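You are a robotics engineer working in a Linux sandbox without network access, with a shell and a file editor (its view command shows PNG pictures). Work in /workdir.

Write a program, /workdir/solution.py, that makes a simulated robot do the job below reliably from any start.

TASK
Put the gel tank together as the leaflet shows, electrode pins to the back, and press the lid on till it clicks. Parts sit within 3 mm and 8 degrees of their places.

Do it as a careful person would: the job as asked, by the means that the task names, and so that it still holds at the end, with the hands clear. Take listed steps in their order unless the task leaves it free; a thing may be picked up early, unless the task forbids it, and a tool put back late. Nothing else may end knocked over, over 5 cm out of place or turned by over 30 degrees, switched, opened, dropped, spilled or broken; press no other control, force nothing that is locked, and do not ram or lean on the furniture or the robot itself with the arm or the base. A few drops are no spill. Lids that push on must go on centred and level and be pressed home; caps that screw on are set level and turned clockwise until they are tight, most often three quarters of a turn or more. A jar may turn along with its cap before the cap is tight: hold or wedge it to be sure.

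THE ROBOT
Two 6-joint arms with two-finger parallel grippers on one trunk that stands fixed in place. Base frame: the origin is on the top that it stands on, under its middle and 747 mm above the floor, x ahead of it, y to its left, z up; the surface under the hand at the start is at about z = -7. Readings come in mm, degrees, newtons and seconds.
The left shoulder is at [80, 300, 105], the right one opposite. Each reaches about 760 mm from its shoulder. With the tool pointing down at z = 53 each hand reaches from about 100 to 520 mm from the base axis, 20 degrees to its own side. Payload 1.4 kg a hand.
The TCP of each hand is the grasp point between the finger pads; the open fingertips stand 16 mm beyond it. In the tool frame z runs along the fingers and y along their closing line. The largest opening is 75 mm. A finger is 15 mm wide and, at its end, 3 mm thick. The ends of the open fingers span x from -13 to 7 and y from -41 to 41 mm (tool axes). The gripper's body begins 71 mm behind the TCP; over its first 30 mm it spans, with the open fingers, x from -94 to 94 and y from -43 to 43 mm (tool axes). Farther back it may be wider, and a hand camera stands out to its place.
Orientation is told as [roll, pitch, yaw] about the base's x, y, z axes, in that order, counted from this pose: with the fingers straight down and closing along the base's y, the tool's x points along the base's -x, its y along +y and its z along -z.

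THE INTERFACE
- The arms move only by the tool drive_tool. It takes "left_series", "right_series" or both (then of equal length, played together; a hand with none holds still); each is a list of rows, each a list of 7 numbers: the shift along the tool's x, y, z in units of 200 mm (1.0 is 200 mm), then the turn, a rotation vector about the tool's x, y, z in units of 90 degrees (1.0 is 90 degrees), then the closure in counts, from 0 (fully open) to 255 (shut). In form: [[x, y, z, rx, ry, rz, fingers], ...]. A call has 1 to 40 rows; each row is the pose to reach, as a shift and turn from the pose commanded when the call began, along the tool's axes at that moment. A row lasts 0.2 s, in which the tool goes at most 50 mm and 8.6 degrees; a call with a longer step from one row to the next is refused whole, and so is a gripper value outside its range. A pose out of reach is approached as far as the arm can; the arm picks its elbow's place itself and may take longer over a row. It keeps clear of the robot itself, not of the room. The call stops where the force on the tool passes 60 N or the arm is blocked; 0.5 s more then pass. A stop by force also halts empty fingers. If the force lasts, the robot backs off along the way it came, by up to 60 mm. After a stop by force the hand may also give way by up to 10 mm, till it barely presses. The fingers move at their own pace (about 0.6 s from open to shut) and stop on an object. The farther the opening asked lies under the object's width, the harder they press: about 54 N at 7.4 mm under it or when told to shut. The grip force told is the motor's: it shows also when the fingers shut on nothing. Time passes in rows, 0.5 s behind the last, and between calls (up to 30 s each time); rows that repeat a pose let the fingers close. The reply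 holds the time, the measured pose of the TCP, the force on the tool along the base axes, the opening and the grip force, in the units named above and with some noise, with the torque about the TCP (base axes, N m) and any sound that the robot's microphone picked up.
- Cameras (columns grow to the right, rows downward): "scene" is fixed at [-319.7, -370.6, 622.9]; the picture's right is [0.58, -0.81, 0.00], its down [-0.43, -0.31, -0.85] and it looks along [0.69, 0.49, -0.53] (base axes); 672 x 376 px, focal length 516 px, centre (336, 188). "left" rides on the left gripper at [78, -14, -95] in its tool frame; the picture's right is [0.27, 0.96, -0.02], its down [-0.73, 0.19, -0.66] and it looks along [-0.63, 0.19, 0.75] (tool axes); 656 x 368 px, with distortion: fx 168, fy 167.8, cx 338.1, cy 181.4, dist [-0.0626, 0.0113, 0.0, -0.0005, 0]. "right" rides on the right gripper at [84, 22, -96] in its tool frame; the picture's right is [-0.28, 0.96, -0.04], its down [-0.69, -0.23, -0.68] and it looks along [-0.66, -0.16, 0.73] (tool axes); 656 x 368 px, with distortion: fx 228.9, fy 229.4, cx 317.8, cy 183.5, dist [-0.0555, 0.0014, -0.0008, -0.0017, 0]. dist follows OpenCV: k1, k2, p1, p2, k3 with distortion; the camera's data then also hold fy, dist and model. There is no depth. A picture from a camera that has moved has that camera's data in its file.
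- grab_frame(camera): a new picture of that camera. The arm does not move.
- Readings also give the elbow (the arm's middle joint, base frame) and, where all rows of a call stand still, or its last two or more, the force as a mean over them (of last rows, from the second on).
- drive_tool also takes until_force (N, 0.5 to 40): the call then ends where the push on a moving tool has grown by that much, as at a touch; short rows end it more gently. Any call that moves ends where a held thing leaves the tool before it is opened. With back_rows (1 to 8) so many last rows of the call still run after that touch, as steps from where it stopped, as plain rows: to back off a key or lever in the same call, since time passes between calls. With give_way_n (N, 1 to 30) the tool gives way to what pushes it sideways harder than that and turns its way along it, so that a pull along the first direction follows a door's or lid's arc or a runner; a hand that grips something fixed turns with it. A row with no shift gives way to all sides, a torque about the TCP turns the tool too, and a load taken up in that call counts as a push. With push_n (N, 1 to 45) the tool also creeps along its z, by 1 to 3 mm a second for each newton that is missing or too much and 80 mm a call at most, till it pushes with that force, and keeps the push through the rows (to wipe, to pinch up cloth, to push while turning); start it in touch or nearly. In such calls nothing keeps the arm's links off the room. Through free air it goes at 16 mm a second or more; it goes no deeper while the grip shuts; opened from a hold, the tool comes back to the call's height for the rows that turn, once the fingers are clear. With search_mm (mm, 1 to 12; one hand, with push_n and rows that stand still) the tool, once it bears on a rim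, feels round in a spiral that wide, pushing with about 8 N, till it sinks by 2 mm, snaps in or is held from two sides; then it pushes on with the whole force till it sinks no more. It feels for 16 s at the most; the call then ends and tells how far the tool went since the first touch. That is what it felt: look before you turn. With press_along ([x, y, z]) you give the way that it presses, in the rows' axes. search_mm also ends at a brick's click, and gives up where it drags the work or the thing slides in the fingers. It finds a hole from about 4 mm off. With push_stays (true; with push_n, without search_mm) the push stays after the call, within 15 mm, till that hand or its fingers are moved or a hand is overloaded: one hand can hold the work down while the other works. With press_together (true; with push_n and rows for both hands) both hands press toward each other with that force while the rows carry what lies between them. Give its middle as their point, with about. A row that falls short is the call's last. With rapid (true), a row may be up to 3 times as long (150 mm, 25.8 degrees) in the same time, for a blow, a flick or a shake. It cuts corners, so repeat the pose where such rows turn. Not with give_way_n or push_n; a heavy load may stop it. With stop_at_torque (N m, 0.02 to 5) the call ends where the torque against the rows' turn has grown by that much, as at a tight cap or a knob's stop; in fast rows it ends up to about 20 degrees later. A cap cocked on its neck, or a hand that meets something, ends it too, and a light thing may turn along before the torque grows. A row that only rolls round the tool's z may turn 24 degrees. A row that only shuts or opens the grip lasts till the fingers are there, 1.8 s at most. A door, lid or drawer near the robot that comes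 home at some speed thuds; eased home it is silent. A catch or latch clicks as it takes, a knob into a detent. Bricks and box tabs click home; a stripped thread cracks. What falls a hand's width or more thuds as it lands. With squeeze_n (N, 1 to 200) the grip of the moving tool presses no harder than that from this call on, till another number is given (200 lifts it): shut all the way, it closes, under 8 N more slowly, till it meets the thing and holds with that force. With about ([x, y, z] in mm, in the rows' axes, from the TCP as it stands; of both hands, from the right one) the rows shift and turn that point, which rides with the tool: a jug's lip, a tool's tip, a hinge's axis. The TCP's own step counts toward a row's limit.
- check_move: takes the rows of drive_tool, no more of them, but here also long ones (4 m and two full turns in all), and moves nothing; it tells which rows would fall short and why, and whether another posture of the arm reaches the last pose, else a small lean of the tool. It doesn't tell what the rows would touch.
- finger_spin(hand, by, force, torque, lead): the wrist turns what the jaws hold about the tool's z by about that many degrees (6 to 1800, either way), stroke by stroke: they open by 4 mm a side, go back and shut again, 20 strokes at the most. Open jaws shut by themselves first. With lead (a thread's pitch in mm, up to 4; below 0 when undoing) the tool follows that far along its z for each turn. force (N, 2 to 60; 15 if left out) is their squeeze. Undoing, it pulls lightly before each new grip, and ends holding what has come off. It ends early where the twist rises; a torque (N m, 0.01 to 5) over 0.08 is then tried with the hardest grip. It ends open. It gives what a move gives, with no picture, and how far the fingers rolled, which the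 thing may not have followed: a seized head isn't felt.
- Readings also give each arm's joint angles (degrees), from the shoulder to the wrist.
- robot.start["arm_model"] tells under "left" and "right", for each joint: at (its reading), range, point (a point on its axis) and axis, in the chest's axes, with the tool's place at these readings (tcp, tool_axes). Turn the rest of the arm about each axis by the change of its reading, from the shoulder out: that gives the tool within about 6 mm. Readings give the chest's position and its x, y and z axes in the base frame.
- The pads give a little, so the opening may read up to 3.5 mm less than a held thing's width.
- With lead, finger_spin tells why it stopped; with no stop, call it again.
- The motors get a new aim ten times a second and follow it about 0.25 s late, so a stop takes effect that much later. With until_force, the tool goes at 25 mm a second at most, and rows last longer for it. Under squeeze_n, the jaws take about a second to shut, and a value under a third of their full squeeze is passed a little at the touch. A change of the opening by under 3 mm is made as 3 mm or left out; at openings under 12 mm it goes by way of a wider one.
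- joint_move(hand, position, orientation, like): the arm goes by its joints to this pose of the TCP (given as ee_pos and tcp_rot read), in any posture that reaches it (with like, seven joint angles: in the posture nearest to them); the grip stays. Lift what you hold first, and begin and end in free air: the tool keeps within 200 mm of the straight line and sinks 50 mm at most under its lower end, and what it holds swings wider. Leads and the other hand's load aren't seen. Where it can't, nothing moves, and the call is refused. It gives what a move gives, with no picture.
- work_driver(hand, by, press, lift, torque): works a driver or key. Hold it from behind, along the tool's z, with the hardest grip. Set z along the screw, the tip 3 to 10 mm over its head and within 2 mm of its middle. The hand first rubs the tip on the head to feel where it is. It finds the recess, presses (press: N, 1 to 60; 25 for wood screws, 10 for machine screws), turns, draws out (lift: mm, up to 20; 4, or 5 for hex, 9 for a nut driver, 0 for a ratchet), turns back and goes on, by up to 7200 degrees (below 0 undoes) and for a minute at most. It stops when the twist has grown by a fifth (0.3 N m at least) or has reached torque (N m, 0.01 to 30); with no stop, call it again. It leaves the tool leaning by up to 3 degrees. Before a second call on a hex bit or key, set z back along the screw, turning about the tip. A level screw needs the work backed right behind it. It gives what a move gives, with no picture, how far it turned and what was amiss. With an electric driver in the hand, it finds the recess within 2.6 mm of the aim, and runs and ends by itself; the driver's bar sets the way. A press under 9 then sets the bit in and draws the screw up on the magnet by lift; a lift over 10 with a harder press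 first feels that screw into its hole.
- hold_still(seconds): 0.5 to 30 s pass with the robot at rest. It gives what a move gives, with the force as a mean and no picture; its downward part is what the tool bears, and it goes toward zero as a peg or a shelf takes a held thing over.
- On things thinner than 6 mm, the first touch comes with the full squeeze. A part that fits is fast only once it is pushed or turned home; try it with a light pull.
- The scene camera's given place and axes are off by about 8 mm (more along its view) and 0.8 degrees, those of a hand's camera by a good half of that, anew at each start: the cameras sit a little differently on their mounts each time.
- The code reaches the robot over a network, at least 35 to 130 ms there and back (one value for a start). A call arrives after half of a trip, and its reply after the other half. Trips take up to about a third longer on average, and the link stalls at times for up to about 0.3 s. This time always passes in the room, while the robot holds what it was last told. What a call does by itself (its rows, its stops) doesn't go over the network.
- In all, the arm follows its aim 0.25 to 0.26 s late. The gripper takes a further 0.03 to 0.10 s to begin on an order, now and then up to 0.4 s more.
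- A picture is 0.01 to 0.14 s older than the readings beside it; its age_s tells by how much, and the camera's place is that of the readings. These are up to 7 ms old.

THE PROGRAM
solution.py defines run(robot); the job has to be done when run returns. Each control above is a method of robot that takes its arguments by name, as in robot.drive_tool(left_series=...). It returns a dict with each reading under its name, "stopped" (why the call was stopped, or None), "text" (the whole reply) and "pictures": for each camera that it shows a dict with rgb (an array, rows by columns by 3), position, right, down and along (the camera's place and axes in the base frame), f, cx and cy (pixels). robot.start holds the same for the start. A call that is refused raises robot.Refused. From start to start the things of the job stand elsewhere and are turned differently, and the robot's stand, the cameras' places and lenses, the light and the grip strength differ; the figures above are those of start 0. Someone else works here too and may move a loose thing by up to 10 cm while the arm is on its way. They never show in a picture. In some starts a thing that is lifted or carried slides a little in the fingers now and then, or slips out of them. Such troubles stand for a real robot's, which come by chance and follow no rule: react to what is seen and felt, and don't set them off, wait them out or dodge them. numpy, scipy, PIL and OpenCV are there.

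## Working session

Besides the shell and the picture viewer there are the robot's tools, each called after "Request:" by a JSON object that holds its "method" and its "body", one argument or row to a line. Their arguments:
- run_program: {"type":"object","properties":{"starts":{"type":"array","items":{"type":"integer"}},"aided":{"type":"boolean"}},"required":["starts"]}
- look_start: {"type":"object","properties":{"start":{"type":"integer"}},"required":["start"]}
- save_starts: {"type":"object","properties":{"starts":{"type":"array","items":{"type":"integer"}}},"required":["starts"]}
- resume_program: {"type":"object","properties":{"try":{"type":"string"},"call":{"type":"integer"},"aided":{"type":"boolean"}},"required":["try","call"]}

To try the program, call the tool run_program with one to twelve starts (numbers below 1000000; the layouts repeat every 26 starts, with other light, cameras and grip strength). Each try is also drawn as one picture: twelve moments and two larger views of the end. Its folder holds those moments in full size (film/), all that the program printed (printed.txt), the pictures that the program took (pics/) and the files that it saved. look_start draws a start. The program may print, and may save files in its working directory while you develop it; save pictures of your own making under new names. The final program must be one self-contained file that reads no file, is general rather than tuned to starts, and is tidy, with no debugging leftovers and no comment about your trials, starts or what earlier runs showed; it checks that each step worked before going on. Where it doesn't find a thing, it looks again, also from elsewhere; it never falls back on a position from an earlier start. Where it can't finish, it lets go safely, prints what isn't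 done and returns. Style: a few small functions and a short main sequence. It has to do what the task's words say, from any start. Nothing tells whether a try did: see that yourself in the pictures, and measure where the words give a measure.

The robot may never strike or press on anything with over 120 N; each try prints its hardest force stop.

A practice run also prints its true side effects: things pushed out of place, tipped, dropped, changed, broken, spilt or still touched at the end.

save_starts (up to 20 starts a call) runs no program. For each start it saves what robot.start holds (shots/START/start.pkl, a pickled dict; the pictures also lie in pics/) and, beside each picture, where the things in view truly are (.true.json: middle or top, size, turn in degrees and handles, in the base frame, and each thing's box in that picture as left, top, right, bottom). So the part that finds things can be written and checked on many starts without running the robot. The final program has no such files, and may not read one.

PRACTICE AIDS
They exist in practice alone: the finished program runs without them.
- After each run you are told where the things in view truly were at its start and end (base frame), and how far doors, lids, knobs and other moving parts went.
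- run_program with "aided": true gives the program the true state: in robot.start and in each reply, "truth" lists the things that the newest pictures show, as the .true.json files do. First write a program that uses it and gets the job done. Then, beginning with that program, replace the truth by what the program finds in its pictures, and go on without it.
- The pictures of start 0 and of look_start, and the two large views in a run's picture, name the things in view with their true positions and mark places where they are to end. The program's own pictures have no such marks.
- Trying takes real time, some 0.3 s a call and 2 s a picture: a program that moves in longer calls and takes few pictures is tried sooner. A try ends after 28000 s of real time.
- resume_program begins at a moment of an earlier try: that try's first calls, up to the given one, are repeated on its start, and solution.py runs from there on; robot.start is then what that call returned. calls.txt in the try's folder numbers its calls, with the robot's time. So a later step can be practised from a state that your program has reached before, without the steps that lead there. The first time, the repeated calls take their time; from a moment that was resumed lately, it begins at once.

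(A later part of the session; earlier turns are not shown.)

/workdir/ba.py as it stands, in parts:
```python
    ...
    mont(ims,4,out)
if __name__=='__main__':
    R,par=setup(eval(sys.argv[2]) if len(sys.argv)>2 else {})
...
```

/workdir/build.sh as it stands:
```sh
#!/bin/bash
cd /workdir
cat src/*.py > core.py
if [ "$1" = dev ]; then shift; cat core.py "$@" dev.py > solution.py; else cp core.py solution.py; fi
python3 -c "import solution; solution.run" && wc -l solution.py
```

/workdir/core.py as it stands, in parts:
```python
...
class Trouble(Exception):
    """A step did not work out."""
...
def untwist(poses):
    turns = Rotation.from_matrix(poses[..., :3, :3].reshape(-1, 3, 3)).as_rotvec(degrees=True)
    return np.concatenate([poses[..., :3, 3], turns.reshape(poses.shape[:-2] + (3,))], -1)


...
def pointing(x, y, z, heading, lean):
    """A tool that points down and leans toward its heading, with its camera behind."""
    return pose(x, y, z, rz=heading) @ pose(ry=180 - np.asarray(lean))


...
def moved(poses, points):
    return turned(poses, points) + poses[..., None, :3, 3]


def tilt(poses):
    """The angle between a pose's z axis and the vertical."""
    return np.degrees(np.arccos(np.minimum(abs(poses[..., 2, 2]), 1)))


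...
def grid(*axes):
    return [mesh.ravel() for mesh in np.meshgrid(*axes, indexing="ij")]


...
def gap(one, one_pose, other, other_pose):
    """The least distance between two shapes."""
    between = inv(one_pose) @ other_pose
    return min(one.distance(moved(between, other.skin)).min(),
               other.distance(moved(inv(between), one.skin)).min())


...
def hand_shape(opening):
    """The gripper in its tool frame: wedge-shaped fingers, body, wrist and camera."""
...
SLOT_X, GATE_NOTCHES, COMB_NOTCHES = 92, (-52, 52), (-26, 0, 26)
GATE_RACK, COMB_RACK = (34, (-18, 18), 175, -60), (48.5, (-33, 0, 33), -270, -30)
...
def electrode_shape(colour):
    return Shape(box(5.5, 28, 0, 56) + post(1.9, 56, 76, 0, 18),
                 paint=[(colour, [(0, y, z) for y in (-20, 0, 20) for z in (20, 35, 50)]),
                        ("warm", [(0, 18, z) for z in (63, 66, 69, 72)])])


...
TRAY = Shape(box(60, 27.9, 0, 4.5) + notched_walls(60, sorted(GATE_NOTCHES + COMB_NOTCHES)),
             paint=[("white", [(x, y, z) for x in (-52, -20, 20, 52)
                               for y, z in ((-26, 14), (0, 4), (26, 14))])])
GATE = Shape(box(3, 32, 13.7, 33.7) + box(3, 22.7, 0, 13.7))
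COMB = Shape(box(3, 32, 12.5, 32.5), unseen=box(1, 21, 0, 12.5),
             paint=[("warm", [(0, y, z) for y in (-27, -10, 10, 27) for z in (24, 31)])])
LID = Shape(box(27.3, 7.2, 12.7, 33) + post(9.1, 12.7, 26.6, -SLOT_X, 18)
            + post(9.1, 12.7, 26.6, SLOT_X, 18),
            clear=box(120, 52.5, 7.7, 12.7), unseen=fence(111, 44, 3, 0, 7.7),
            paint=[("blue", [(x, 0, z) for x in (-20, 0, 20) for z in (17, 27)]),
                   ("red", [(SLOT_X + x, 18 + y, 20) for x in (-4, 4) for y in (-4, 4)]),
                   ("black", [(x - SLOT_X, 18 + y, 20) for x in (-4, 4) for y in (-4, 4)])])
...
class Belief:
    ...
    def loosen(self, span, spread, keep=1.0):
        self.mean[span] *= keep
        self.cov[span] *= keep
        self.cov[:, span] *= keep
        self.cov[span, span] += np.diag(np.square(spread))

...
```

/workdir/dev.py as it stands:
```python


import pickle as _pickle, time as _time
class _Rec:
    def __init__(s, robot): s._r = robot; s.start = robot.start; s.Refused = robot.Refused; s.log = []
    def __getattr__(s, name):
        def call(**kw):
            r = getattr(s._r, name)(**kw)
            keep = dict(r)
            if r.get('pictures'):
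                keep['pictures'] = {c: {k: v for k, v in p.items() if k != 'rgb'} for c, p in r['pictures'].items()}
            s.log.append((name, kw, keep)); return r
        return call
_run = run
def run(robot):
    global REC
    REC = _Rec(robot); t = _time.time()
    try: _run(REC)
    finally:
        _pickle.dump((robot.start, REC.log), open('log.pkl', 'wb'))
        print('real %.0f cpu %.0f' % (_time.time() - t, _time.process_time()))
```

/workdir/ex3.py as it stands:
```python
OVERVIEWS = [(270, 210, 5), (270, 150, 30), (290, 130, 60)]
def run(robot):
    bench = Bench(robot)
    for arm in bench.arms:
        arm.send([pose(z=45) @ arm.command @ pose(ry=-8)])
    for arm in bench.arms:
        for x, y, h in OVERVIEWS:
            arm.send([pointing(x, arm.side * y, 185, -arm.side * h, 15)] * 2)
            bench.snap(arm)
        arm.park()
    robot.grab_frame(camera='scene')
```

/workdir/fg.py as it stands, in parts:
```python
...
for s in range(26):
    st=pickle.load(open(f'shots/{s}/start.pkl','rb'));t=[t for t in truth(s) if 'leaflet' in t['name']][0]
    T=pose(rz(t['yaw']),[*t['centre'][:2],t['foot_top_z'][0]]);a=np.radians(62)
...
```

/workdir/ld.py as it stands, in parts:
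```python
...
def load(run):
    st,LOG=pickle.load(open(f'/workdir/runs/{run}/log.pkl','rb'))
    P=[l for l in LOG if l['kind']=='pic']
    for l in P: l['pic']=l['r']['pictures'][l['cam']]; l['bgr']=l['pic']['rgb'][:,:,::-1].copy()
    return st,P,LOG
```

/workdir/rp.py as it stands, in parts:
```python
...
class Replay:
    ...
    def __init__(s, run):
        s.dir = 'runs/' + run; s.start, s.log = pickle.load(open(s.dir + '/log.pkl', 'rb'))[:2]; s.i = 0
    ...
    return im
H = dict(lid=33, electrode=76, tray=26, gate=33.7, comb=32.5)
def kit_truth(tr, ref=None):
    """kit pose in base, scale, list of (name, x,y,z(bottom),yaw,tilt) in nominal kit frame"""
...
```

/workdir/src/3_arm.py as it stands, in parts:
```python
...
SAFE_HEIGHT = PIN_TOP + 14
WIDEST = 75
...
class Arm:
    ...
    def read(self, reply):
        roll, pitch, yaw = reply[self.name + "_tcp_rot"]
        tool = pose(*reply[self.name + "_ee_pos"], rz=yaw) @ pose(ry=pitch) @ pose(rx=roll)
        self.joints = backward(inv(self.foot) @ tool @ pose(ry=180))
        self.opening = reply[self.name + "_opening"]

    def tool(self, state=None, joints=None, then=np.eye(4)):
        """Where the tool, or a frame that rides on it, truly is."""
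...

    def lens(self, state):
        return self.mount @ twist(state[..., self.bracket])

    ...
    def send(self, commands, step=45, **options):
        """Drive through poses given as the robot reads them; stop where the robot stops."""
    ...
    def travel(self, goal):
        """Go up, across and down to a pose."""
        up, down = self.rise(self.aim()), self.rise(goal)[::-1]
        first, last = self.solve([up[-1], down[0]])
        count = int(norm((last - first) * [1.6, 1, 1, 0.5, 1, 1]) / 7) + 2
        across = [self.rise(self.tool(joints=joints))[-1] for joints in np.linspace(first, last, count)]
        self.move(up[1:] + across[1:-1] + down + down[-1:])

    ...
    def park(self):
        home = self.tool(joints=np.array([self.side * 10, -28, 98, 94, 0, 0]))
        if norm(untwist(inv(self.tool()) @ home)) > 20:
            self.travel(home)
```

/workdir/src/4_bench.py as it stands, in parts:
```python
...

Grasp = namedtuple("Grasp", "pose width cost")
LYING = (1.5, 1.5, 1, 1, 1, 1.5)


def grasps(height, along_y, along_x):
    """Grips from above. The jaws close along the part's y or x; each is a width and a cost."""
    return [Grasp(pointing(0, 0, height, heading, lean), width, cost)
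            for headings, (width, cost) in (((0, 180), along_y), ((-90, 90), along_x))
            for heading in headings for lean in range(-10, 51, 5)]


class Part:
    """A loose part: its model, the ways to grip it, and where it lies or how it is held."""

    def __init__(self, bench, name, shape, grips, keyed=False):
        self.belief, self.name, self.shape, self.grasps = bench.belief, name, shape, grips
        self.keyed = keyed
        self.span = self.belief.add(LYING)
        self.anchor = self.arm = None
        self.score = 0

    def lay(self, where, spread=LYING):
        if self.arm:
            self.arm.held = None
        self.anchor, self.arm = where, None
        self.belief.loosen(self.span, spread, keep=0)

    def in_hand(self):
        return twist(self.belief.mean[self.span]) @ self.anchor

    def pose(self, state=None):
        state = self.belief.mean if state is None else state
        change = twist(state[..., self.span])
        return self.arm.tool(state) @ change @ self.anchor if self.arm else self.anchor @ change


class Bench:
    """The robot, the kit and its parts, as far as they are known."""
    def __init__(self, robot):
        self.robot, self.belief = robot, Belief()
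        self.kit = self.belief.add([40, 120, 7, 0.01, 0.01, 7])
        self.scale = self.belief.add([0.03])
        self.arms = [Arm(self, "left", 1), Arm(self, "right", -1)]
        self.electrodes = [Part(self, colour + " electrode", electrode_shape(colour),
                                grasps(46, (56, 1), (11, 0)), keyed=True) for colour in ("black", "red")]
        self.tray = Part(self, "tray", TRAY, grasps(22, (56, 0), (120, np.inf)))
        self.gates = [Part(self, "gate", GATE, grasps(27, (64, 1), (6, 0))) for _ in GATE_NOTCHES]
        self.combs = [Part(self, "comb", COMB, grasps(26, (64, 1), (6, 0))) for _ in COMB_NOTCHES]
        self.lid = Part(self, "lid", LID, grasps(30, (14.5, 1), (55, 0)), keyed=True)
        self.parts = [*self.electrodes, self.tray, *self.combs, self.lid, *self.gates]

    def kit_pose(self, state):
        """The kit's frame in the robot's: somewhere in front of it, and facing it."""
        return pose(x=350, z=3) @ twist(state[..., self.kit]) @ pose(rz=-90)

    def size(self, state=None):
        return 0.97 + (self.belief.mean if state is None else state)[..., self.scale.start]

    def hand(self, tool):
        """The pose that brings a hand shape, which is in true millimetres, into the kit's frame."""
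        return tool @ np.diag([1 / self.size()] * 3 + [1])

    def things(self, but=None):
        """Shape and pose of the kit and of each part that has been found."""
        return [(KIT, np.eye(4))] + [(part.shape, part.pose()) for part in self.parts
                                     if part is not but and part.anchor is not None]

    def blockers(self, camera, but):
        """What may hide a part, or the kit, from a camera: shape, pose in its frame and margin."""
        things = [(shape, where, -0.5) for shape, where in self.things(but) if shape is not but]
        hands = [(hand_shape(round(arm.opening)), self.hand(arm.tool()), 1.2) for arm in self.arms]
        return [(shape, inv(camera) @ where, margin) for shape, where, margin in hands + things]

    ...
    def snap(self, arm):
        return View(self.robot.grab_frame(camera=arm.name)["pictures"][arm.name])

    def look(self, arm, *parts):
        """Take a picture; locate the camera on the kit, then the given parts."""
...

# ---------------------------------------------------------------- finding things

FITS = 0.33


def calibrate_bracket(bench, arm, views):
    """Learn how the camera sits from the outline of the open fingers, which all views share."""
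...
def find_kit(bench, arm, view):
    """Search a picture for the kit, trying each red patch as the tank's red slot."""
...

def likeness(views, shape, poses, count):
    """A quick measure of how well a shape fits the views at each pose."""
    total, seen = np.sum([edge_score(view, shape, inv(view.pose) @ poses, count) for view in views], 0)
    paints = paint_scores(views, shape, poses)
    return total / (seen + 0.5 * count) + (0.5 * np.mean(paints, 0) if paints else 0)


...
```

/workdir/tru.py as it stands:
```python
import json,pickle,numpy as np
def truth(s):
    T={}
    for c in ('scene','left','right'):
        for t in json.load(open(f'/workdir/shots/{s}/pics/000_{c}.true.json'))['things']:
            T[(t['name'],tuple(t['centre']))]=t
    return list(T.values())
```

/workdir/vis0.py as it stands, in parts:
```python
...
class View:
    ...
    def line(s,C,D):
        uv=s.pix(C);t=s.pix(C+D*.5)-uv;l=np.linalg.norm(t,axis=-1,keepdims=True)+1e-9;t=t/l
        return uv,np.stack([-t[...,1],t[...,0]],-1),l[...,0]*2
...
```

View /workdir/v/a.png

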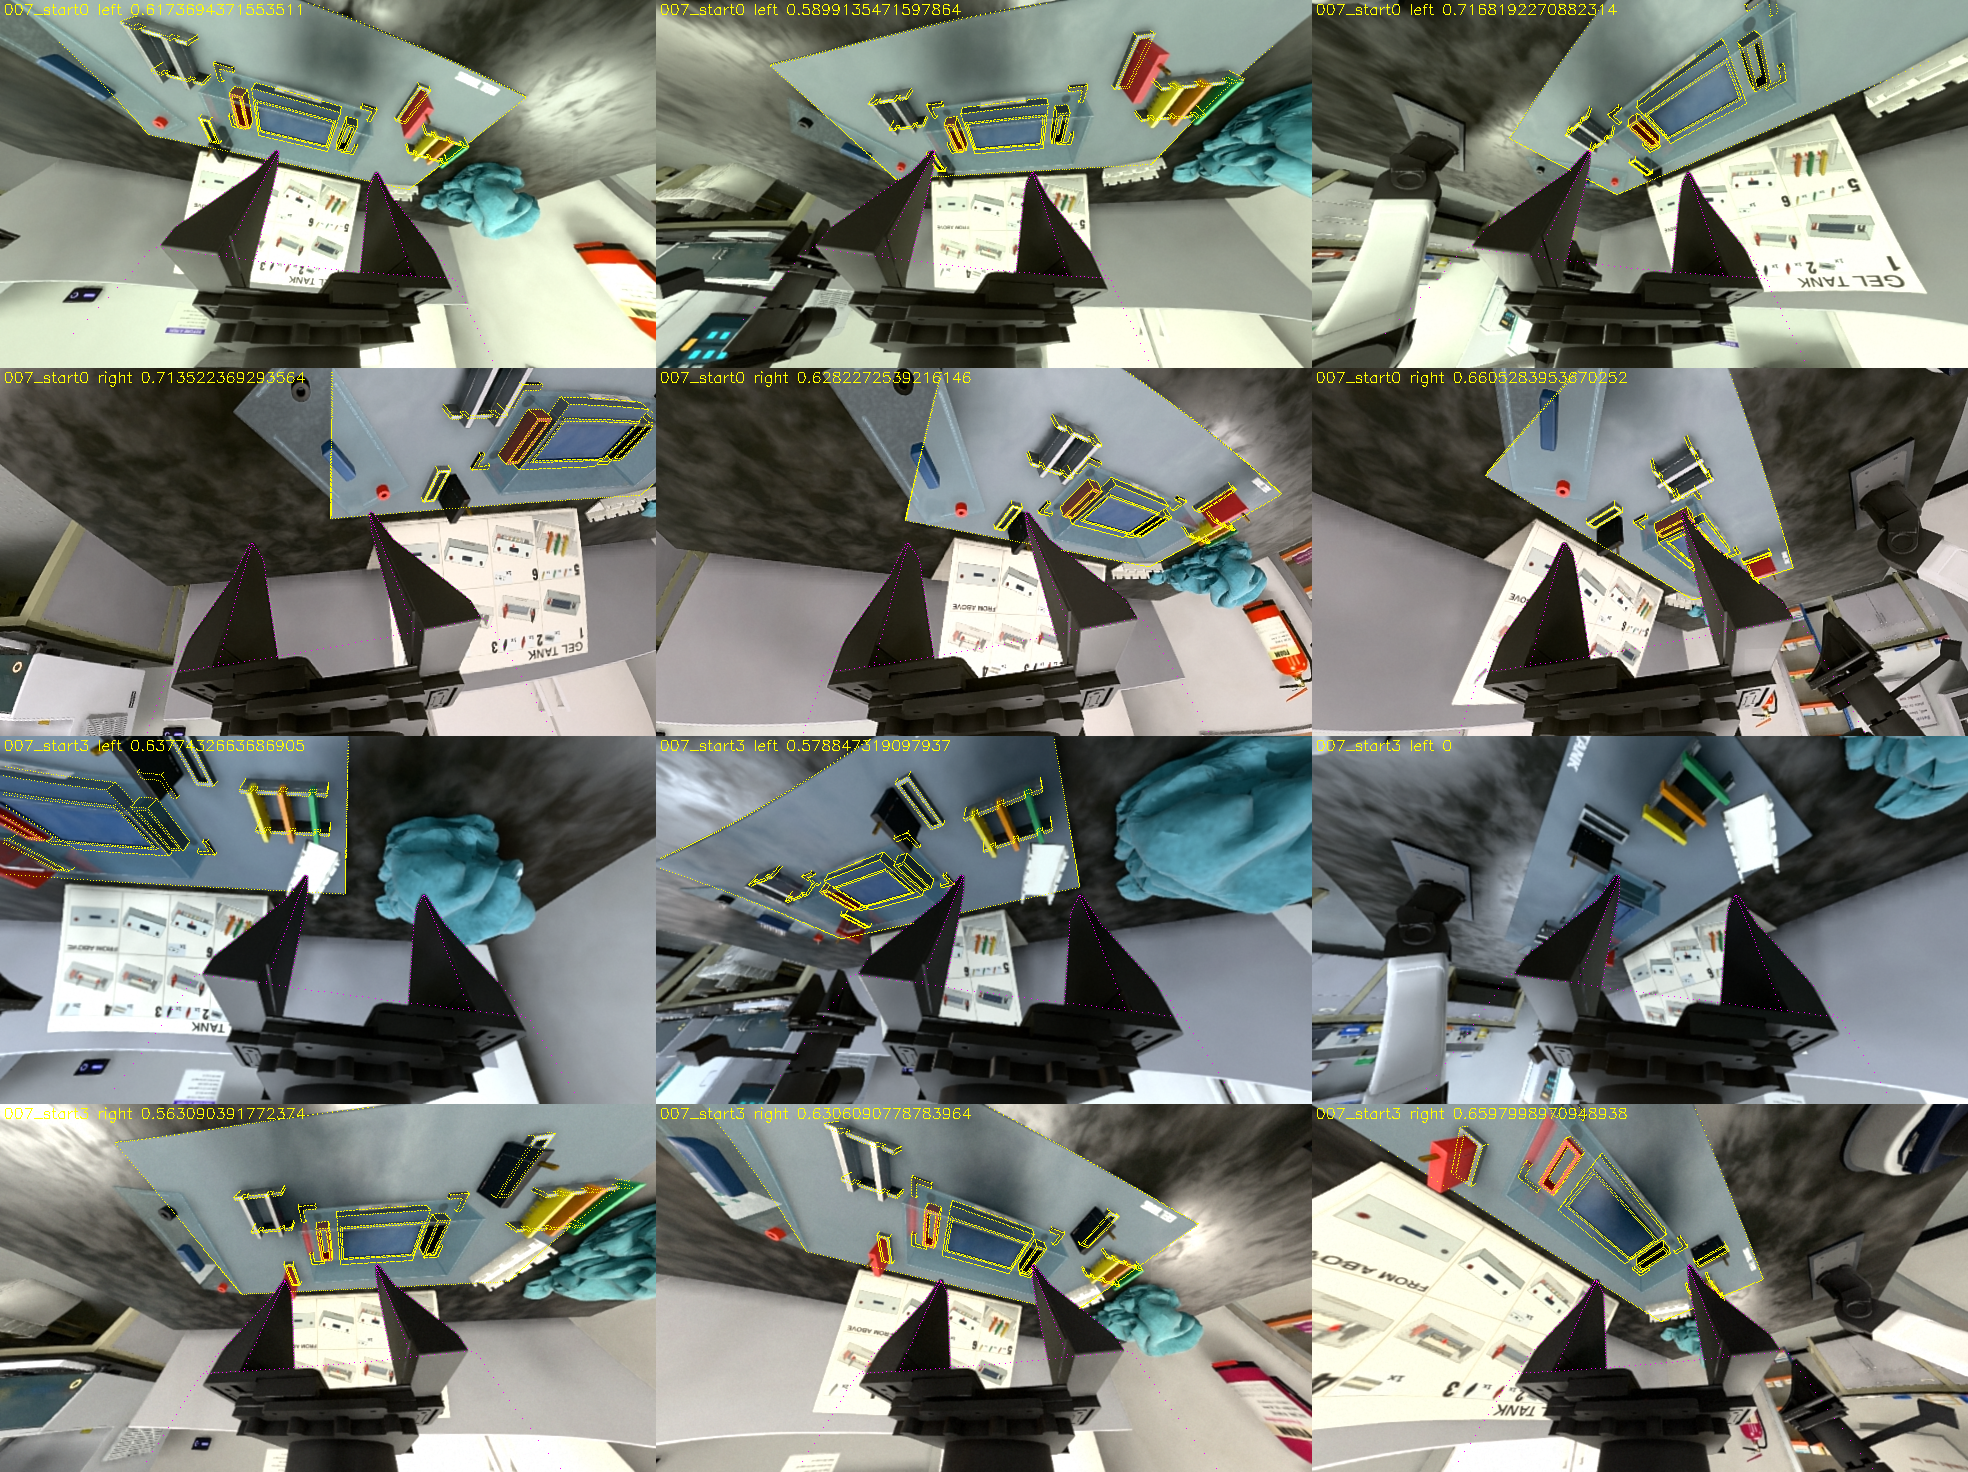

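```bash
cd /workdir && (python3 t1.py 007_start2 007_start5 007_start7 > /tmp/a.txt & python3 t1.py 007_start9 007_start12 007_start17 > /tmp/b.txt; wait; cat /tmp/a.txt /tmp/b.txt)
```

```text
007_start2 left f 192 bracket 0.89 [ 5.47  0.25 -0.62  0.12 -0.01 -0.52] t 0.2
    False 0 [-127.19    9.78   -3.      0.      0.      1.  ] t 1.1
    True 0.52 [-1.41  8.39 -1.49 -0.    0.   -0.09] t 2.2
    False 0 [-127.19    9.78   -3.      0.      0.      1.  ] t 0.9
007_start2 right f 186 bracket 0.87 [ 0.94  4.45 -1.77 -0.05  0.06  0.73] t 0.2
    True 0.59 [ 4.28 -0.75 -3.7   0.    0.   -4.28] t 3.3
    True 0.63 [ 3.98 -5.08 -3.72  0.    0.   -4.25] t 3.0
    True 0.68 [ 1.84 -4.42 -3.07 -0.    0.   -4.29] t 2.6
007_start5 left f 198 bracket 0.89 [-1.29 -1.04  7.94  0.26 -0.26 -0.86] t 0.1
    False 0 [-137.     17.     -4.58    0.      0.      0.  ] t 0.5
    True 0.58 [-2.9  -4.98 -2.4  -0.    0.   -1.27] t 2.2
    True 0.6 [-5.47 -3.09 -2.36 -0.    0.   -1.42] t 1.1
007_start5 right f 181 bracket 0.89 [1.31 1.79 2.15 0.02 0.02 0.51] t 0.1
    True 0.65 [ 1.12 10.43 -0.35 -0.   -0.    0.02] t 3.7
    True 0.65 [ 0.62 12.3  -0.29 -0.   -0.    0.31] t 3.2
    True 0.71 [-0.28 14.5  -0.09 -0.   -0.    0.69] t 2.7
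007_start7 left f 182 bracket 0.91 [ 2.09  1.33  1.68  0.09  0.01 -0.37] t 0.2
    True 0.68 [ -1.4  -20.21   0.61   0.    -0.    -0.78] t 2.7
    True 0.64 [ -0.04 -19.23   0.32   0.    -0.    -0.64] t 2.5
    False 0 [-80.03 -12.85   2.22   0.     0.     7.  ] t 2.2
007_start7 right f 164 bracket 0.91 [-3.38 -1.86 -8.29  0.2   0.09  0.37] t 0.1
    True 0.59 [-0.61 -9.04  2.26 -0.    0.    1.67] t 3.3
    False 0 [-80.03 -12.85   2.22   0.     0.     7.  ] t 2.8
    True 0.67 [-1.01 -5.3   2.07 -0.    0.    1.68] t 2.7
007_start9 left f 211 bracket 0.88 [-1.06  2.95  2.56  0.06 -0.11 -0.36] t 0.2
    True 0.65 [-1.66  1.75 -3.06  0.    0.    1.24] t 1.6
    True 0.61 [-1.58  0.31 -3.3   0.    0.    1.35] t 2.2
    True 0.6 [ 1.11  1.6  -2.8   0.    0.    1.23] t 1.9
007_start9 right f 188 bracket 0.91 [ 0.87 -1.41 -7.14  0.21  0.31  0.56] t 0.3
    True 0.65 [-2.59 -1.28 -2.16 -0.    0.    1.37] t 3.0
    True 0.64 [-4.28 -0.28 -2.3  -0.    0.    1.48] t 2.9
    True 0.68 [-2.88  1.44 -2.5  -0.    0.    1.43] t 2.7
007_start12 left f 231 bracket 0.83 [-1.32  2.98 -9.99 -0.21 -0.21 -0.73] t 0.1
    True 0.67 [-12.95  13.69  -0.43  -0.     0.     3.55] t 1.8
    True 0.6 [-11.86   9.39  -0.61  -0.    -0.     3.51] t 2.9
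    False 0 [-117.36  -13.22   -2.25    0.      0.      4.  ] t 0.9
007_start12 right f 180 bracket 0.88 [ 3.53  1.17  6.59 -0.02  0.2   0.4 ] t 0.1
    True 0.61 [ 1.78  6.03  1.9  -0.    0.    1.55] t 3.8
    True 0.63 [ 1.95  9.94  1.95 -0.    0.    1.77] t 2.9
    True 0.69 [ 1.42 14.09  2.2  -0.    0.    1.98] t 2.6
007_start17 left f 168 bracket 0.89 [-1.38  0.62 -1.55  0.08 -0.   -0.48] t 0.3
    True 0.61 [-0.94  5.38 -3.37  0.   -0.    1.79] t 3.6
    True 0.62 [-0.64  3.79 -3.34  0.   -0.    1.95] t 2.2
    True 0.64 [ 0.1   1.94 -3.05  0.   -0.    1.84] t 2.5
007_start17 right f 238 bracket 0.83 [-0.11 -4.52  7.53  0.22  0.2   0.83] t 0.2
    True 0.73 [ -8.18 -19.75  -3.93   0.     0.     3.48] t 2.4
    True 0.65 [ -7.26 -16.17  -4.24   0.     0.     3.67] t 2.9
    True 0.72 [ -5.54 -14.01  -4.49   0.     0.     3.32] t 2.0
```

```bash
cd /workdir && python3 - <<'E'
s=open('src/4_bench.py').read()
s=s.replace('''Grasp = namedtuple("Grasp", "pose width cost")
LYING = (1.5, 1.5, 1, 1, 1, 1.5)


def grasps(height, along_y, along_x):
    """Grips from above. The jaws close along the part's y or x; each is a width and a cost."""
    return [Grasp(pointing(0, 0, height, heading, lean), width, cost)
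            for headings, (width, cost) in (((0, 180), along_y), ((-90, 90), along_x))
            for heading in headings for lean in range(-10, 51, 5)]
''','''Grasp = namedtuple("Grasp", "pose width cost")
LYING = (1.5, 1.5, 1, 1, 1, 1.5)
GRIPPED = (1.5, 0.5, 1.5, 0.8, 3, 0.8)


def grasps(height, turn, width, cost, shifts=(0,)):
    """Grips from above that close along the part's y axis, turned by the given angle."""
    return [Grasp(pose(rz=turn + flip) @ pointing(shift, 0, height, 0, lean), width,
                  cost + abs(shift) / 15)
            for flip in (0, 180) for shift in shifts for lean in range(-30, 51, 5)]
''')
s=s.replace('''    def __init__(self, bench, name, shape, grips, keyed=False):
        self.belief, self.name, self.shape, self.grasps = bench.belief, name, shape, grips
        self.keyed = keyed
''','''    def __init__(self, bench, name, shape, grips, depth, keyed=False):
        self.belief, self.name, self.shape, self.grasps = bench.belief, name, shape, grips
        self.depth, self.keyed = depth, keyed
''')
s=s.replace('''    def in_hand(self):
''','''    def hold(self, arm):
        """The pads square the part to themselves and centre it."""
        held = inv(arm.tool()) @ self.pose()
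        axis = held[:3, abs(held[1, :3]).argmax()]
        held = pose(0, 0, 0, *np.degrees(np.cross(axis * np.sign(axis[1]), [0, 1, 0]))) @ held
        held[1, 3] = 0
        self.anchor, self.arm, arm.held = held, arm, self
        self.belief.loosen(self.span, GRIPPED, keep=0)

    def in_hand(self):
''')
a=s.index('        self.electrodes = [Part'); b=s.index('        self.parts = ')
s=s[:a]+'''        self.electrodes = [Part(self, colour + " electrode", electrode_shape(colour),
                                grasps(46, 0, 56, 0.5) + grasps(46, 90, 11, 0, (0, -14)), 21, keyed=True)
                           for colour in ("black", "red")]
        self.tray = Part(self, "tray", TRAY, grasps(22, 0, 56, 0, (-39, -13, 0, 13, 39)), 4)
        self.gates = [Part(self, "gate", GATE, grasps(27, 0, 64, 1.5) + grasps(27, 90, 6, 0, (0, -10)), 22)
                      for _ in GATE_NOTCHES]
        self.combs = [Part(self, "comb", COMB, grasps(26, 0, 64, 1.5) + grasps(26, 90, 6, 0, (0, -10)), 21)
                      for _ in COMB_NOTCHES]
        self.lid = Part(self, "lid", LID, grasps(30, 0, 14.5, 0.5) + grasps(30, 90, 55, 0), 25, keyed=True)
'''+s[b:]
s=s.replace('''    def blockers(self''','''    def room(self, shape, where, but=None):
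        """The least distance from a shape to anything on the bench."""
        return min(gap(*thing, shape, where) for thing in self.things(but))

    def blockers(self''')
open('src/4_bench.py','w').write(s)
E
cat > src/5_plan.py <<'E'
# ---------------------------------------------------------------- planning

Leg = namedtuple("Leg", "arm grasp goal")
JAW_ROOM = 14


def strain(arm, part, spots):
    """How awkward each grasp of a part is at each spot; infinite where out of reach."""
    tools = spots[:, None] @ np.array([grasp.pose for grasp in part.grasps])
    slack = np.minimum(arm.slack(tools), arm.slack(pose(z=part.depth + 4) @ tools))
    cost = (tilt(tools) / 30) ** 2 + 3 * np.exp(-abs(slack) / 4)
    return np.where(slack > 0, cost + [1.5 + grasp.cost / 2 for grasp in part.grasps], np.inf)


def rests(part):
    """Places where a part can wait for another grip."""
    if part.shape is COMB:
        notches = [(x + notch, y) for _, row, x, y in (COMB_RACK, GATE_RACK) for notch in row]
        return np.array([pose(x, y, 5.5, rz=turn) for x, y in notches for turn in (0, 180)])
    x, y, turn = grid(range(-280, 281, 40), (-115, -40, 40, 115), range(0, 360, 15))
    return pose(x, y, rz=turn)


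def plan(bench, part, seat):
    """The first leg of the easiest way to a seat, with regrips where one grip won't do."""
    seats = [seat] if part.keyed else [seat, seat @ pose(rz=180)]
    spots = np.array([part.pose(), *seats, *rests(part)])
    grips = list(itertools.product(bench.arms, part.grasps))
    costs = np.hstack([strain(arm, part, spots) for arm in bench.arms])

    @functools.cache
    def is_free(spot):
        return spot <= len(seats) or all(
            bench.room(part.shape, pose(x, y, 3) @ spots[spot], part) > 0
            for x, y in ([(0, 0)] if part.shape is COMB else itertools.product((-5, 5), (-5, 5))))

    @functools.cache
    def is_clear(spot, index):
        grasp = part.grasps[index]
        jaws = hand_shape(round(min(grasp.width + JAW_ROOM, WIDEST)))
        return bench.room(jaws, bench.hand(spots[spot] @ grasp.pose), part) > 2

    while True:
        ahead = [np.where(np.isin(np.arange(len(spots)), range(1, 1 + len(seats))), 0, np.inf)]
        for _ in range(3):
            ahead.append(np.minimum(ahead[-1], (costs + (costs + ahead[-1][:, None]).min(0)).min(1)))
        if np.isinf(ahead.pop()[0]):
            raise Trouble(f"no grip brings the {part.name} to its place")
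        legs, here = [], 0
        while not 0 < here <= len(seats):
            there, grip = np.unravel_index((costs[here] + costs + ahead.pop()[:, None]).argmin(), costs.shape)
            legs.append((here, there, grip))
            here = there
        usable = True
        for *ends, grip in legs:
            for spot in ends:
                index = grip % len(part.grasps)
                if not is_free(spot):
                    costs[spot], usable = np.inf, False
                elif not is_clear(spot, index):
                    costs[spot, index::len(part.grasps)], usable = np.inf, False
        if usable:
            return [Leg(*grips[grip], spots[there]) for _, there, grip in legs]


E
./build.sh dev ex3.py
cat > t2.py <<'E'
import sys,time
from rp import *
from tru import truth
class R: pass
def fake(s,err=0):
    r=R(); r.start=pickle.load(open(f'shots/{s}/start.pkl','rb')); b=Bench(r)
    K,sc,T=kit_truth(truth(s))
    if err: b.belief.mean=np.random.default_rng(s+err).multivariate_normal(b.belief.mean,b.belief.cov*0.7)
    b.belief.mean[b.kit]=untwist(inv(pose(x=350,z=3))@K@pose(rz=90)); b.belief.mean[b.scale]=sc-0.97
    g=iter(b.gates)
    for n,x,y,z,yaw,t in T:
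        p=b.electrodes['red' in n] if 'electrode' in n else b.tray if 'tray' in n else b.lid if 'lid' in n else next(g) if 'gate' in n else b.combs['ygo'.index(n[0])]
        p.lay(pose(x,y,z,rz=yaw))
    return b,K
def desc(l,at):
    g=l.grasp; t=l.goal@g.pose; t0=at@g.pose
    return f"{l.arm.name[0]}w{g.width:.0f}L{tilt(g.pose):.0f}s{l.arm.slack(pose(z=25)@t0):.0f}/{l.arm.slack(pose(z=25)@t):.0f}"
if __name__=='__main__':
  for s in range(int(sys.argv[1]),int(sys.argv[2])):
    b,K=fake(s,int(sys.argv[3])); out=[]; t=time.time()
    jobs=[(b.electrodes[0],pose(-92,0,9)),(b.electrodes[1],pose(92,0,9)),(b.tray,pose(0,0,26))]+[(g,pose(x,0,30.3)) for g,x in zip(b.gates,GATE_NOTCHES)]+[(g,pose(x,0,31.5)) for g,x in zip(b.combs,COMB_NOTCHES)]+[(b.lid,pose(0,0,60.3))]
    for p,seat in jobs:
        try:
            L=plan(b,p,seat); at=[p.pose()]+[l.goal for l in L]; out.append('+'.join(desc(l,a) for l,a in zip(L,at)))
        except Trouble as e: out.append('NONE')
        p.lay(seat)
    print(s,K[:2,3],' '.join(out),'t%.0f'%(time.time()-t),flush=True)
E
(python3 t2.py 0 13 0 > /tmp/a.txt 2>&1 & python3 t2.py 13 26 0 > /tmp/b.txt 2>&1; wait; cat /tmp/a.txt /tmp/b.txt)
```

```text
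973 solution.py
0 [363. 143.] lw56L20s13/15 lw56L15s25/24 NONE lw6L5s22/22 lw6L5s19/19 lw6L0s23/16 lw6L5s26/21 lw6L5s28/20 rw55L0s25/26+lw55L10s20/20 t6
Traceback (most recent call last):
  File "/workdir/t2.py", line 24, in <module>
    L=plan(b,p,seat); at=[p.pose()]+[l.goal for l in L]; out.append('+'.join(desc(l,a) for l,a in zip(L,at)))
  File "/workdir/core.py", line 903, in plan
    spots = np.array([part.pose(), *seats, *rests(part)])
                      ~~~~~~~~~^^
  File "/workdir/core.py", line 686, in pose
    return self.arm.tool(state) @ change @ self.anchor if self.arm else self.anchor @ change
                                                                        ~~~~~~~~~~~~^~~~~~~~
ValueError: matmul: Input operand 0 does not have enough dimensions (has 0, gufunc core with signature (n?,k),(k,m?)->(n?,m?) requires 1)
Traceback (most recent call last):
  File "/workdir/t2.py", line 24, in <module>
    L=plan(b,p,seat); at=[p.pose()]+[l.goal for l in L]; out.append('+'.join(desc(l,a) for l,a in zip(L,at)))
  File "/workdir/core.py", line 903, in plan
    spots = np.array([part.pose(), *seats, *rests(part)])
                      ~~~~~~~~~^^
  File "/workdir/core.py", line 686, in pose
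    return self.arm.tool(state) @ change @ self.anchor if self.arm else self.anchor @ change
                                                                        ~~~~~~~~~~~~^~~~~~~~
ValueError: matmul: Input operand 0 does not have enough dimensions (has 0, gufunc core with signature (n?,k),(k,m?)->(n?,m?) requires 1)
```

```bash
cd /workdir && python3 - <<'E'
s=open('t2.py').read()
s=s.replace("        try:\n","        try:\n            if p.anchor is None: out.append('-'); p.lay(seat); continue\n")
open('t2.py','w').write(s)
E
(python3 t2.py 0 13 0 > /tmp/a.txt 2>&1 & python3 t2.py 13 26 0 > /tmp/b.txt 2>&1; wait; cat /tmp/a.txt /tmp/b.txt)
```

```text
0 [363. 143.] lw56L20s13/15 lw56L15s25/24 NONE lw6L5s22/22 lw6L5s19/19 lw6L0s23/16 lw6L5s26/21 lw6L5s28/20 rw55L0s25/26+lw55L10s20/20 t6
1 [358.  -5.] - rw11L5s17/19 lw56L5s22/11 rw6L15s38/15 rw6L5s30/15 lw6L5s30/12 lw6L10s35/14 lw6L10s35/11 rw14L15s36/14 t3
2 [ 338. -127.] rw56L10s18/20 rw56L10s22/9 lw56L15s13/-5 rw6L5s29/18 rw6L0s25/17 rw6L15s12/29 lw6L30s30/10 rw6L25s9/38 rw55L5s23/13 t4
3 [ 338. -148.] rw11L5s5/7 rw56L0s19/20 lw56L25s50/6 rw6L5s30/19 rw6L0s26/18 rw6L10s11/26 rw6L10s4/7 rw6L20s12/37 rw55L0s5/9 t3
4 [354. -86.] rw56L10s16/17 rw11L10s13/28 lw56L15s29/11 rw6L5s30/15 rw6L5s30/21 lw6L15s38/11 lw6L20s39/10 lw6L15s13/3 rw55L10s27/17 t3
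5 [ 333. -137.] rw11L5s3/5 rw56L0s18/19 lw56L20s19/-3 rw6L5s28/18 rw6L0s24/17 rw6L10s9/24 rw6L20s9/35 rw6L10s2/6 rw14L15s14/8 t3
6 [348. -40.] lw11L5s26/16 rw11L5s20/21 lw56L10s20/13 rw6L10s34/14 rw6L5s30/19 lw6L10s34/14 lw6L10s35/11 lw6L15s40/12 rw55L10s34/13 t3
7 [353. -81.] rw56L10s13/15 rw11L10s5/8 lw56L15s31/11 rw6L5s30/13 rw6L0s26/16 lw6L15s39/15 lw6L15s39/8 lw6L25s38/15 rw55L10s31/15 t3
8 [357. -67.] rw56L15s10/19 rw11L5s9/11 lw56L10s5/5 rw6L40s15/44 rw6L5s29/19 lw6L15s38/16 lw6L15s38/11 lw6L20s42/11 rw55L10s25/13 t5
9 [348. -88.] lw11L10s27/16 rw56L0s17/18 lw56L15s30/9 rw6L5s29/13 rw6L5s29/20 lw6L15s37/11 lw6L20s34/11 lw6L30s34/14 rw55L10s25/15 t3
10 [365. -22.] lw11L0s22/23+lw11L5s23/17 rw56L0s13/15 lw56L5s21/7 rw6L10s35/12 rw6L5s30/16 lw6L10s35/15 lw6L10s35/11 lw6L15s37/11 rw55L10s23/11 t3
11 [340. -29.] lw11L5s27/18 rw56L0s15/17 NONE NONE rw6L5s30/19 lw6L5s30/12 lw6L10s35/14 lw6L10s35/10 rw55L10s26/14 t24
12 [ 355. -118.] rw56L10s16/17 rw11L5s4/12 lw56L20s28/-1 rw6L5s29/15 rw6L0s25/16 lw6L20s42/8 lw6L30s37/13 lw6L35s30/7 rw55L0s24/21+rw55L5s23/11 t5
13 [344. -39.] rw56L15s11/18 - lw56L10s27/14 rw6L10s33/15 rw6L5s29/18 lw6L10s33/14 lw6L10s34/10 lw6L15s36/11 rw55L10s31/13 t3
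14 [ 343. -121.] rw11L5s7/13 rw56L0s18/19 lw56L20s29/3 rw6L5s29/16 rw6L0s25/16 lw6L20s41/10 lw6L30s35/15 lw6L35s28/8 rw55L0s20/22+rw55L5s19/12 t6
15 [ 332. -107.] rw11L0s4/10 rw56L0s21/21 lw56L15s22/7 rw6L5s31/18 rw6L0s27/18 lw6L15s38/11 lw6L20s35/10 rw6L10s4/8 rw55L5s28/14 t3
16 [358. -45.] lw11L5s27/16 rw11L5s19/22 lw56L0s10/-1 rw6L10s36/16 rw6L5s32/20 lw6L10s35/14 lw6L10s36/10 lw6L15s41/11 rw55L10s25/15 t4
17 [364.  -1.] rw56L20s3/15 lw11L0s23/19+rw11L5s22/18 lw56L5s20/11 rw6L15s38/14 rw64L0s9/10 lw6L5s29/12 lw6L10s35/15 lw6L10s35/11 rw55L15s25/14 t4
18 [363. -50.] rw56L10s9/9 rw11L5s5/11 lw56L10s13/9 rw6L10s34/14 rw6L5s31/19 lw6L10s34/12 lw6L15s40/15 lw6L15s40/8 rw55L10s18/12 t3
19 [353. -74.] lw11L0s21/22+lw11L5s23/13 rw56L0s16/18 lw56L5s19/-5 rw6L5s30/14 rw6L5s30/20 lw6L15s35/13 lw6L20s39/13 lw6L25s31/9 rw55L5s6/10 t4
20 [364. -72.] rw56L10s12/13 rw11L5s6/12 lw56L15s14/12 rw6L5s30/11 rw6L5s30/20 lw6L15s40/15 lw6L15s39/9 lw6L25s40/16 rw14L10s12/14 t3
21 [ 319. -137.] rw11L5s8/9 rw56L0s21/21 lw56L15s33/-1 rw6L0s26/16 rw6L0s26/19 rw6L10s11/26 rw6L15s8/4 rw6L5s5/14 rw55L5s28/16 t3
22 [368.  -5.] lw11L5s25/16 rw11L10s19/23 lw56L5s15/8 rw6L15s37/12 rw6L5s29/13 lw6L10s33/16 lw6L10s34/12 lw6L15s39/15 rw55L15s23/12 t3
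23 [362.  24.] rw11L5s13/18+lw11L5s21/18 - lw56L5s16/12 rw6L20s40/14 rw6L10s32/16 lw6L5s29/13 lw6L10s34/16 lw6L10s34/12 rw55L20s17/15 t3
24 [362. -14.] lw11L0s21/21+lw11L5s22/16 rw56L0s14/13 lw56L10s20/14 rw6L15s37/15 rw6L5s29/15 lw6L10s33/15 lw6L10s34/12 lw6L15s38/13 rw55L15s20/14 t3
25 [374.  22.] rw11L5s13/19+lw11L5s23/19 lw11L0s23/20+rw11L5s20/16 lw56L5s22/13 NONE rw6L5s29/11 lw6L5s30/14 lw6L5s30/11 lw6L10s35/14 rw55L15s19/10 t8
```

```bash
cd /workdir && cat > t.py <<'E'
from t2 import *
for s in (0,26,11,8,17,25,51,43):
    K,sc,T=kit_truth(truth(s)); print(s,round(sc,3),K[:3,3])
    for t in T:
        if 'comb' not in t[0]: print('   ',t[0],np.array(t[1:]))
for s in range(26):
    K,sc,T=kit_truth(truth(s)); print(s,[np.array(t[1:]).round() for t in T if 'tray' in t[0] or 'lid' in t[0]])
E
python3 t.py | sed 's/array//g'
```

```text
0 0.966 [363.   143.     1.15]
    black electrode [ 146.44   98.27    0.14 -176.      0.  ]
    red electrode [-174.91  -87.17    0.14 -180.      0.  ]
    gel casting tray [-296.96  167.92   -2.81 -161.      8.  ]
    casting gate [ 157.39  -58.88    3.69 -180.      0.  ]
    casting gate [ 192.82  -58.7     3.69 -180.      0.  ]
    gel tank lid [331.38  18.79  -0.1  127.     0.  ]
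26 0.966 [363.   143.     1.15]
    black electrode [ 146.44   98.27    0.14 -176.      0.  ]
    red electrode [-174.91  -87.17    0.14 -180.      0.  ]
    gel casting tray [-296.96  167.92   -2.81 -161.      8.  ]
    casting gate [ 157.39  -58.88    3.69 -180.      0.  ]
    casting gate [ 192.82  -58.7     3.69 -180.      0.  ]
    gel tank lid [331.38  18.79  -0.1  127.     0.  ]
11 0.924 [340.   -29.     3.27]
    black electrode [-175.82  -83.57   -0.39   -1.      0.  ]
    red electrode [ 175.84   84.65   -0.39 -180.      0.  ]
    gel casting tray [-335.61  130.4    -0.3   -67.      0.  ]
    casting gate [136.7  -47.87   0.19  -1.     0.  ]
    casting gate [ 192.79  -60.76    4.52 -180.      0.  ]
    gel tank lid [382.18  56.14  -2.71  62.     4.  ]
8 0.954 [357.   -67.     7.22]
    black electrode [ 192.14   85.87   -0.51 -180.      0.  ]
    red electrode [-152.89  -87.39   -0.51  169.      0.  ]
    gel casting tray [-336.14  149.8     0.39  -53.      0.  ]
    casting gate [ 137.87  -65.41   -0.31 -179.      0.  ]
    casting gate [ 194.03  -58.52    3.88 -180.      0.  ]
    gel tank lid [291.9    4.17   0.04 -89.     0.  ]
17 0.94 [364.    -1.     4.05]
    black electrode [ 176.02   84.2     0.26 -180.      0.  ]
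    red electrode [-198.49  -91.26    0.26 -165.      0.  ]
    gel casting tray [-300.32  111.67    0.78   59.      0.  ]
    casting gate [ 156.45  -61.27    4.38 -180.      0.  ]
    casting gate [220.05 -76.22   0.12 175.     0.  ]
    gel tank lid [314.96  -4.43   0.47  85.     0.  ]
25 0.95 [374.    22.     1.03]
    black electrode [ 196.65   81.61   -0.14 -177.      0.  ]
    red electrode [-143.04  -84.53   -0.14  175.      0.  ]
    gel casting tray [-291.73   91.29   -0.4  -156.      0.  ]
    casting gate [138.43 -77.51  -0.04 166.     0.  ]
    casting gate [ 193.87  -58.38    4.17 -180.      0.  ]
    gel tank lid [300.8  -12.61   0.31 -90.     0.  ]
51 0.95 [374.    22.     1.03]
    black electrode [ 196.65   81.61   -0.14 -177.      0.  ]
    red electrode [-143.04  -84.53   -0.14  175.      0.  ]
    gel casting tray [-291.73   91.29   -0.4  -156.      0.  ]
    casting gate [138.43 -77.51  -0.04 166.     0.  ]
    casting gate [ 193.87  -58.38    4.17 -180.      0.  ]
    gel tank lid [300.8  -12.61   0.31 -90.     0.  ]
43 0.94 [364.    -1.     4.05]
    black electrode [ 176.02   84.2     0.26 -180.      0.  ]
    red electrode [-198.49  -91.26    0.26 -165.      0.  ]
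    gel casting tray [-300.32  111.67    0.78   59.      0.  ]
    casting gate [ 156.45  -61.27    4.38 -180.      0.  ]
    casting gate [220.05 -76.22   0.12 175.     0.  ]
    gel tank lid [314.96  -4.43   0.47  85.     0.  ]
0 [([-297.,  168.,   -3., -161.,    8.]), ([331.,  19.,  -0., 127.,   0.])]
1 [([-300.,   91.,   -0., -166.,    0.]), ([ 335.,   18.,   -1., -136.,    0.])]
2 [([-292.,  167.,   -1.,  -35.,    7.]), ([382.,  44.,  -3., -41.,   4.])]
3 [([-282.,   90.,   -0., -114.,    0.]), ([360.,  15.,  -3.,  82.,   5.])]
4 [([-239.,   91.,    0.,  122.,    0.]), ([294., -14.,   0., -95.,   0.])]
5 [([-282.,  154.,   -0.,  -41.,    0.]), ([312., -15.,   0., 119.,   0.])]
6 [([-248.,   90.,   -1.,  162.,    0.]), ([377.,  31.,  -3., -38.,   4.])]
7 [([-294.,  104.,    0., -105.,    0.]), ([323.,  86.,  -0., -30.,   0.])]
8 [([-336.,  150.,    0.,  -53.,    0.]), ([292.,   4.,   0., -89.,   0.])]
9 [([-307.,  100.,   -0.,  127.,    0.]), ([328.,  49.,  -1., -86.,   5.])]
10 [([-295.,  137.,    0., -134.,    0.]), ([326.,  -8.,  -0.,  78.,   0.])]
11 [([-336.,  130.,   -0.,  -67.,    0.]), ([382.,  56.,  -3.,  62.,   4.])]
12 [([-323.,  128.,   -0.,  -53.,    0.]), ([349., -10.,  -2.,  98.,   7.])]
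13 [([-242.,   74.,    0., -169.,    0.]), ([342.,  37.,  -0., -42.,   5.])]
14 [([-287.,   56.,    0., -174.,    0.]), ([334.,  45.,  -0., 124.,   0.])]
15 [([-272.,   83.,   -0.,  -23.,    0.]), ([322.,  41.,  -0.,  -9.,   0.])]
16 [([-355.,  141.,   -3.,  -90.,   11.]), ([288.,   8.,  -0., -93.,   0.])]
17 [([-300.,  112.,    1.,   59.,    0.]), ([315.,  -4.,   0.,  85.,   0.])]
18 [([-325.,  108.,   -0.,   -2.,    0.]), ([ 315.,  -38.,    0., -107.,    0.])]
19 [([-257.,  136.,   -0., -173.,    0.]), ([342.,  62.,  -3.,  93.,   5.])]
20 [([-302.,  148.,    0.,   34.,    0.]), ([390.,  19.,  -3., 143.,   3.])]
21 [([-272.,  130.,    0.,   68.,    0.]), ([264.,   8.,  -0., -83.,   0.])]
22 [([-249.,  119.,    0., -101.,    0.]), ([259.,  13.,  -0.,  96.,   0.])]
23 [([-315.,  134.,    0.,   89.,    0.]), ([287.,  10.,  -0., -90.,   0.])]
24 [([-291.,  155.,   -0., -110.,    0.]), ([289.,   8.,   0., -94.,   0.])]
25 [([-292.,   91.,   -0., -156.,    0.]), ([301., -13.,   0., -90.,   0.])]
```

```bash
cd /workdir && python3 - <<'E'
s=open('src/3_arm.py').read()
s=s.replace("np.array([self.side * 10, -28, 98, 94, 0, 0])","np.array([self.side * 30, -28, 98, 94, 0, 0])")
s=s.replace('''        if norm(untwist(inv(self.tool()) @ home)) > 20:
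            self.travel(home)
''','''        if norm(untwist(inv(self.tool()) @ home)) > 20:
            self.travel(home)

    def take_over(self):
        for arm in self.bench.arms:
            if arm is not self:
                arm.park()
''')
open('src/3_arm.py','w').write(s)
s=open('src/4_bench.py').read()
a=s.index('# ---------------------------------------------------------------- finding things')
open('src/4_bench.py','w').write(s[:a])
f=s[a:]
f=f.replace('''def likeness(''','''def get_bearings(bench, arm):
    """Look down from high up, before anything is known, to calibrate the camera and find the kit."""
    def overview(x, y, heading):
        arm.send([pointing(x, arm.side * y, 185, -arm.side * heading, 15)] * 2)
        return bench.snap(arm)

    calibrate_bracket(bench, arm, [overview(*place) for place in OVERVIEWS[2::-1]])
    if not any(find_kit(bench, arm, overview(*place)) for place in OVERVIEWS):
        raise Trouble("the tank was not found")
    arm.park()


def viewpoint(bench, arm, target, turn):
    """A free pose that looks at a spot on the bench, turned about so far from the arm's line."""
    x, y = target - arm.base()
    heading, lean, back = grid(range(-90, 91, 10), range(0, 61, 5), range(110, 400, 20))
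    tools = pointing(*target, 10, np.degrees(np.arctan2(y, x)) + heading, lean) @ pose(z=-back)
    hand, cost = hand_shape(WIDEST), abs(heading - turn) + abs(lean - 15) + back / 2
    usable = (arm.slack(tools) > 2) & (moved(tools, hand.skin[::9])[..., 2].min(1) > SAFE_HEIGHT + 5)
    return next((tool for tool in tools[usable][np.argsort(cost[usable])]
                 if bench.room(hand, bench.hand(tool)) > 10), None)


def photograph(bench, target, turns):
    """Views of a spot from several sides, by the nearer arm."""
    arm, views = min(bench.arms, key=lambda arm: norm(target - arm.base())), []
    arm.take_over()
    for turn in turns:
        tool = viewpoint(bench, arm, target, turn)
        if tool is not None:
            arm.travel(tool)
            views.append(bench.look(arm))
    return views


def likeness(''')
f=f.replace('''FITS = 0.33
''','''OVERVIEWS = [(270, 150, 30), (290, 130, 60), (270, 210, 5), (250, 60, 20), (240, 110, 0)]
''')
open('src/5_find.py','w').write(f)
s=open('src/4_bench.py').read()
s=s.replace("LYING = (","FITS = 0.33\nLYING = (")
open('src/4_bench.py','w').write(s)
s=open('src/3_arm.py').read()
s=s.replace('''    def lens(self''','''    def base(self):
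        return (inv(self.bench.kit_pose(self.belief.mean)) @ self.foot)[:2, 3] / self.bench.size()

    def lens(self''')
open('src/3_arm.py','w').write(s)
E
mv src/5_plan.py src/6_plan.py
cat > ex4.py <<'E'
SPOTS = [(-175,-85),(-270,-30),(-290,110),(-130,200),(175,85),(175,-60),(320,20)]
def run(robot):
    bench = Bench(robot)
    for arm in bench.arms:
        arm.send([pose(z=45) @ arm.command @ pose(ry=-8)])
    for arm in bench.arms:
        get_bearings(bench, arm)
    out = {}
    for spot in SPOTS:
        out[spot] = photograph(bench, np.array(spot), (-60, 0, 60))
    print([round(v.score or 0, 2) for V in out.values() for v in V])
    return bench, out
E
./build.sh dev ex4.py
```

```text
1018 solution.py
```

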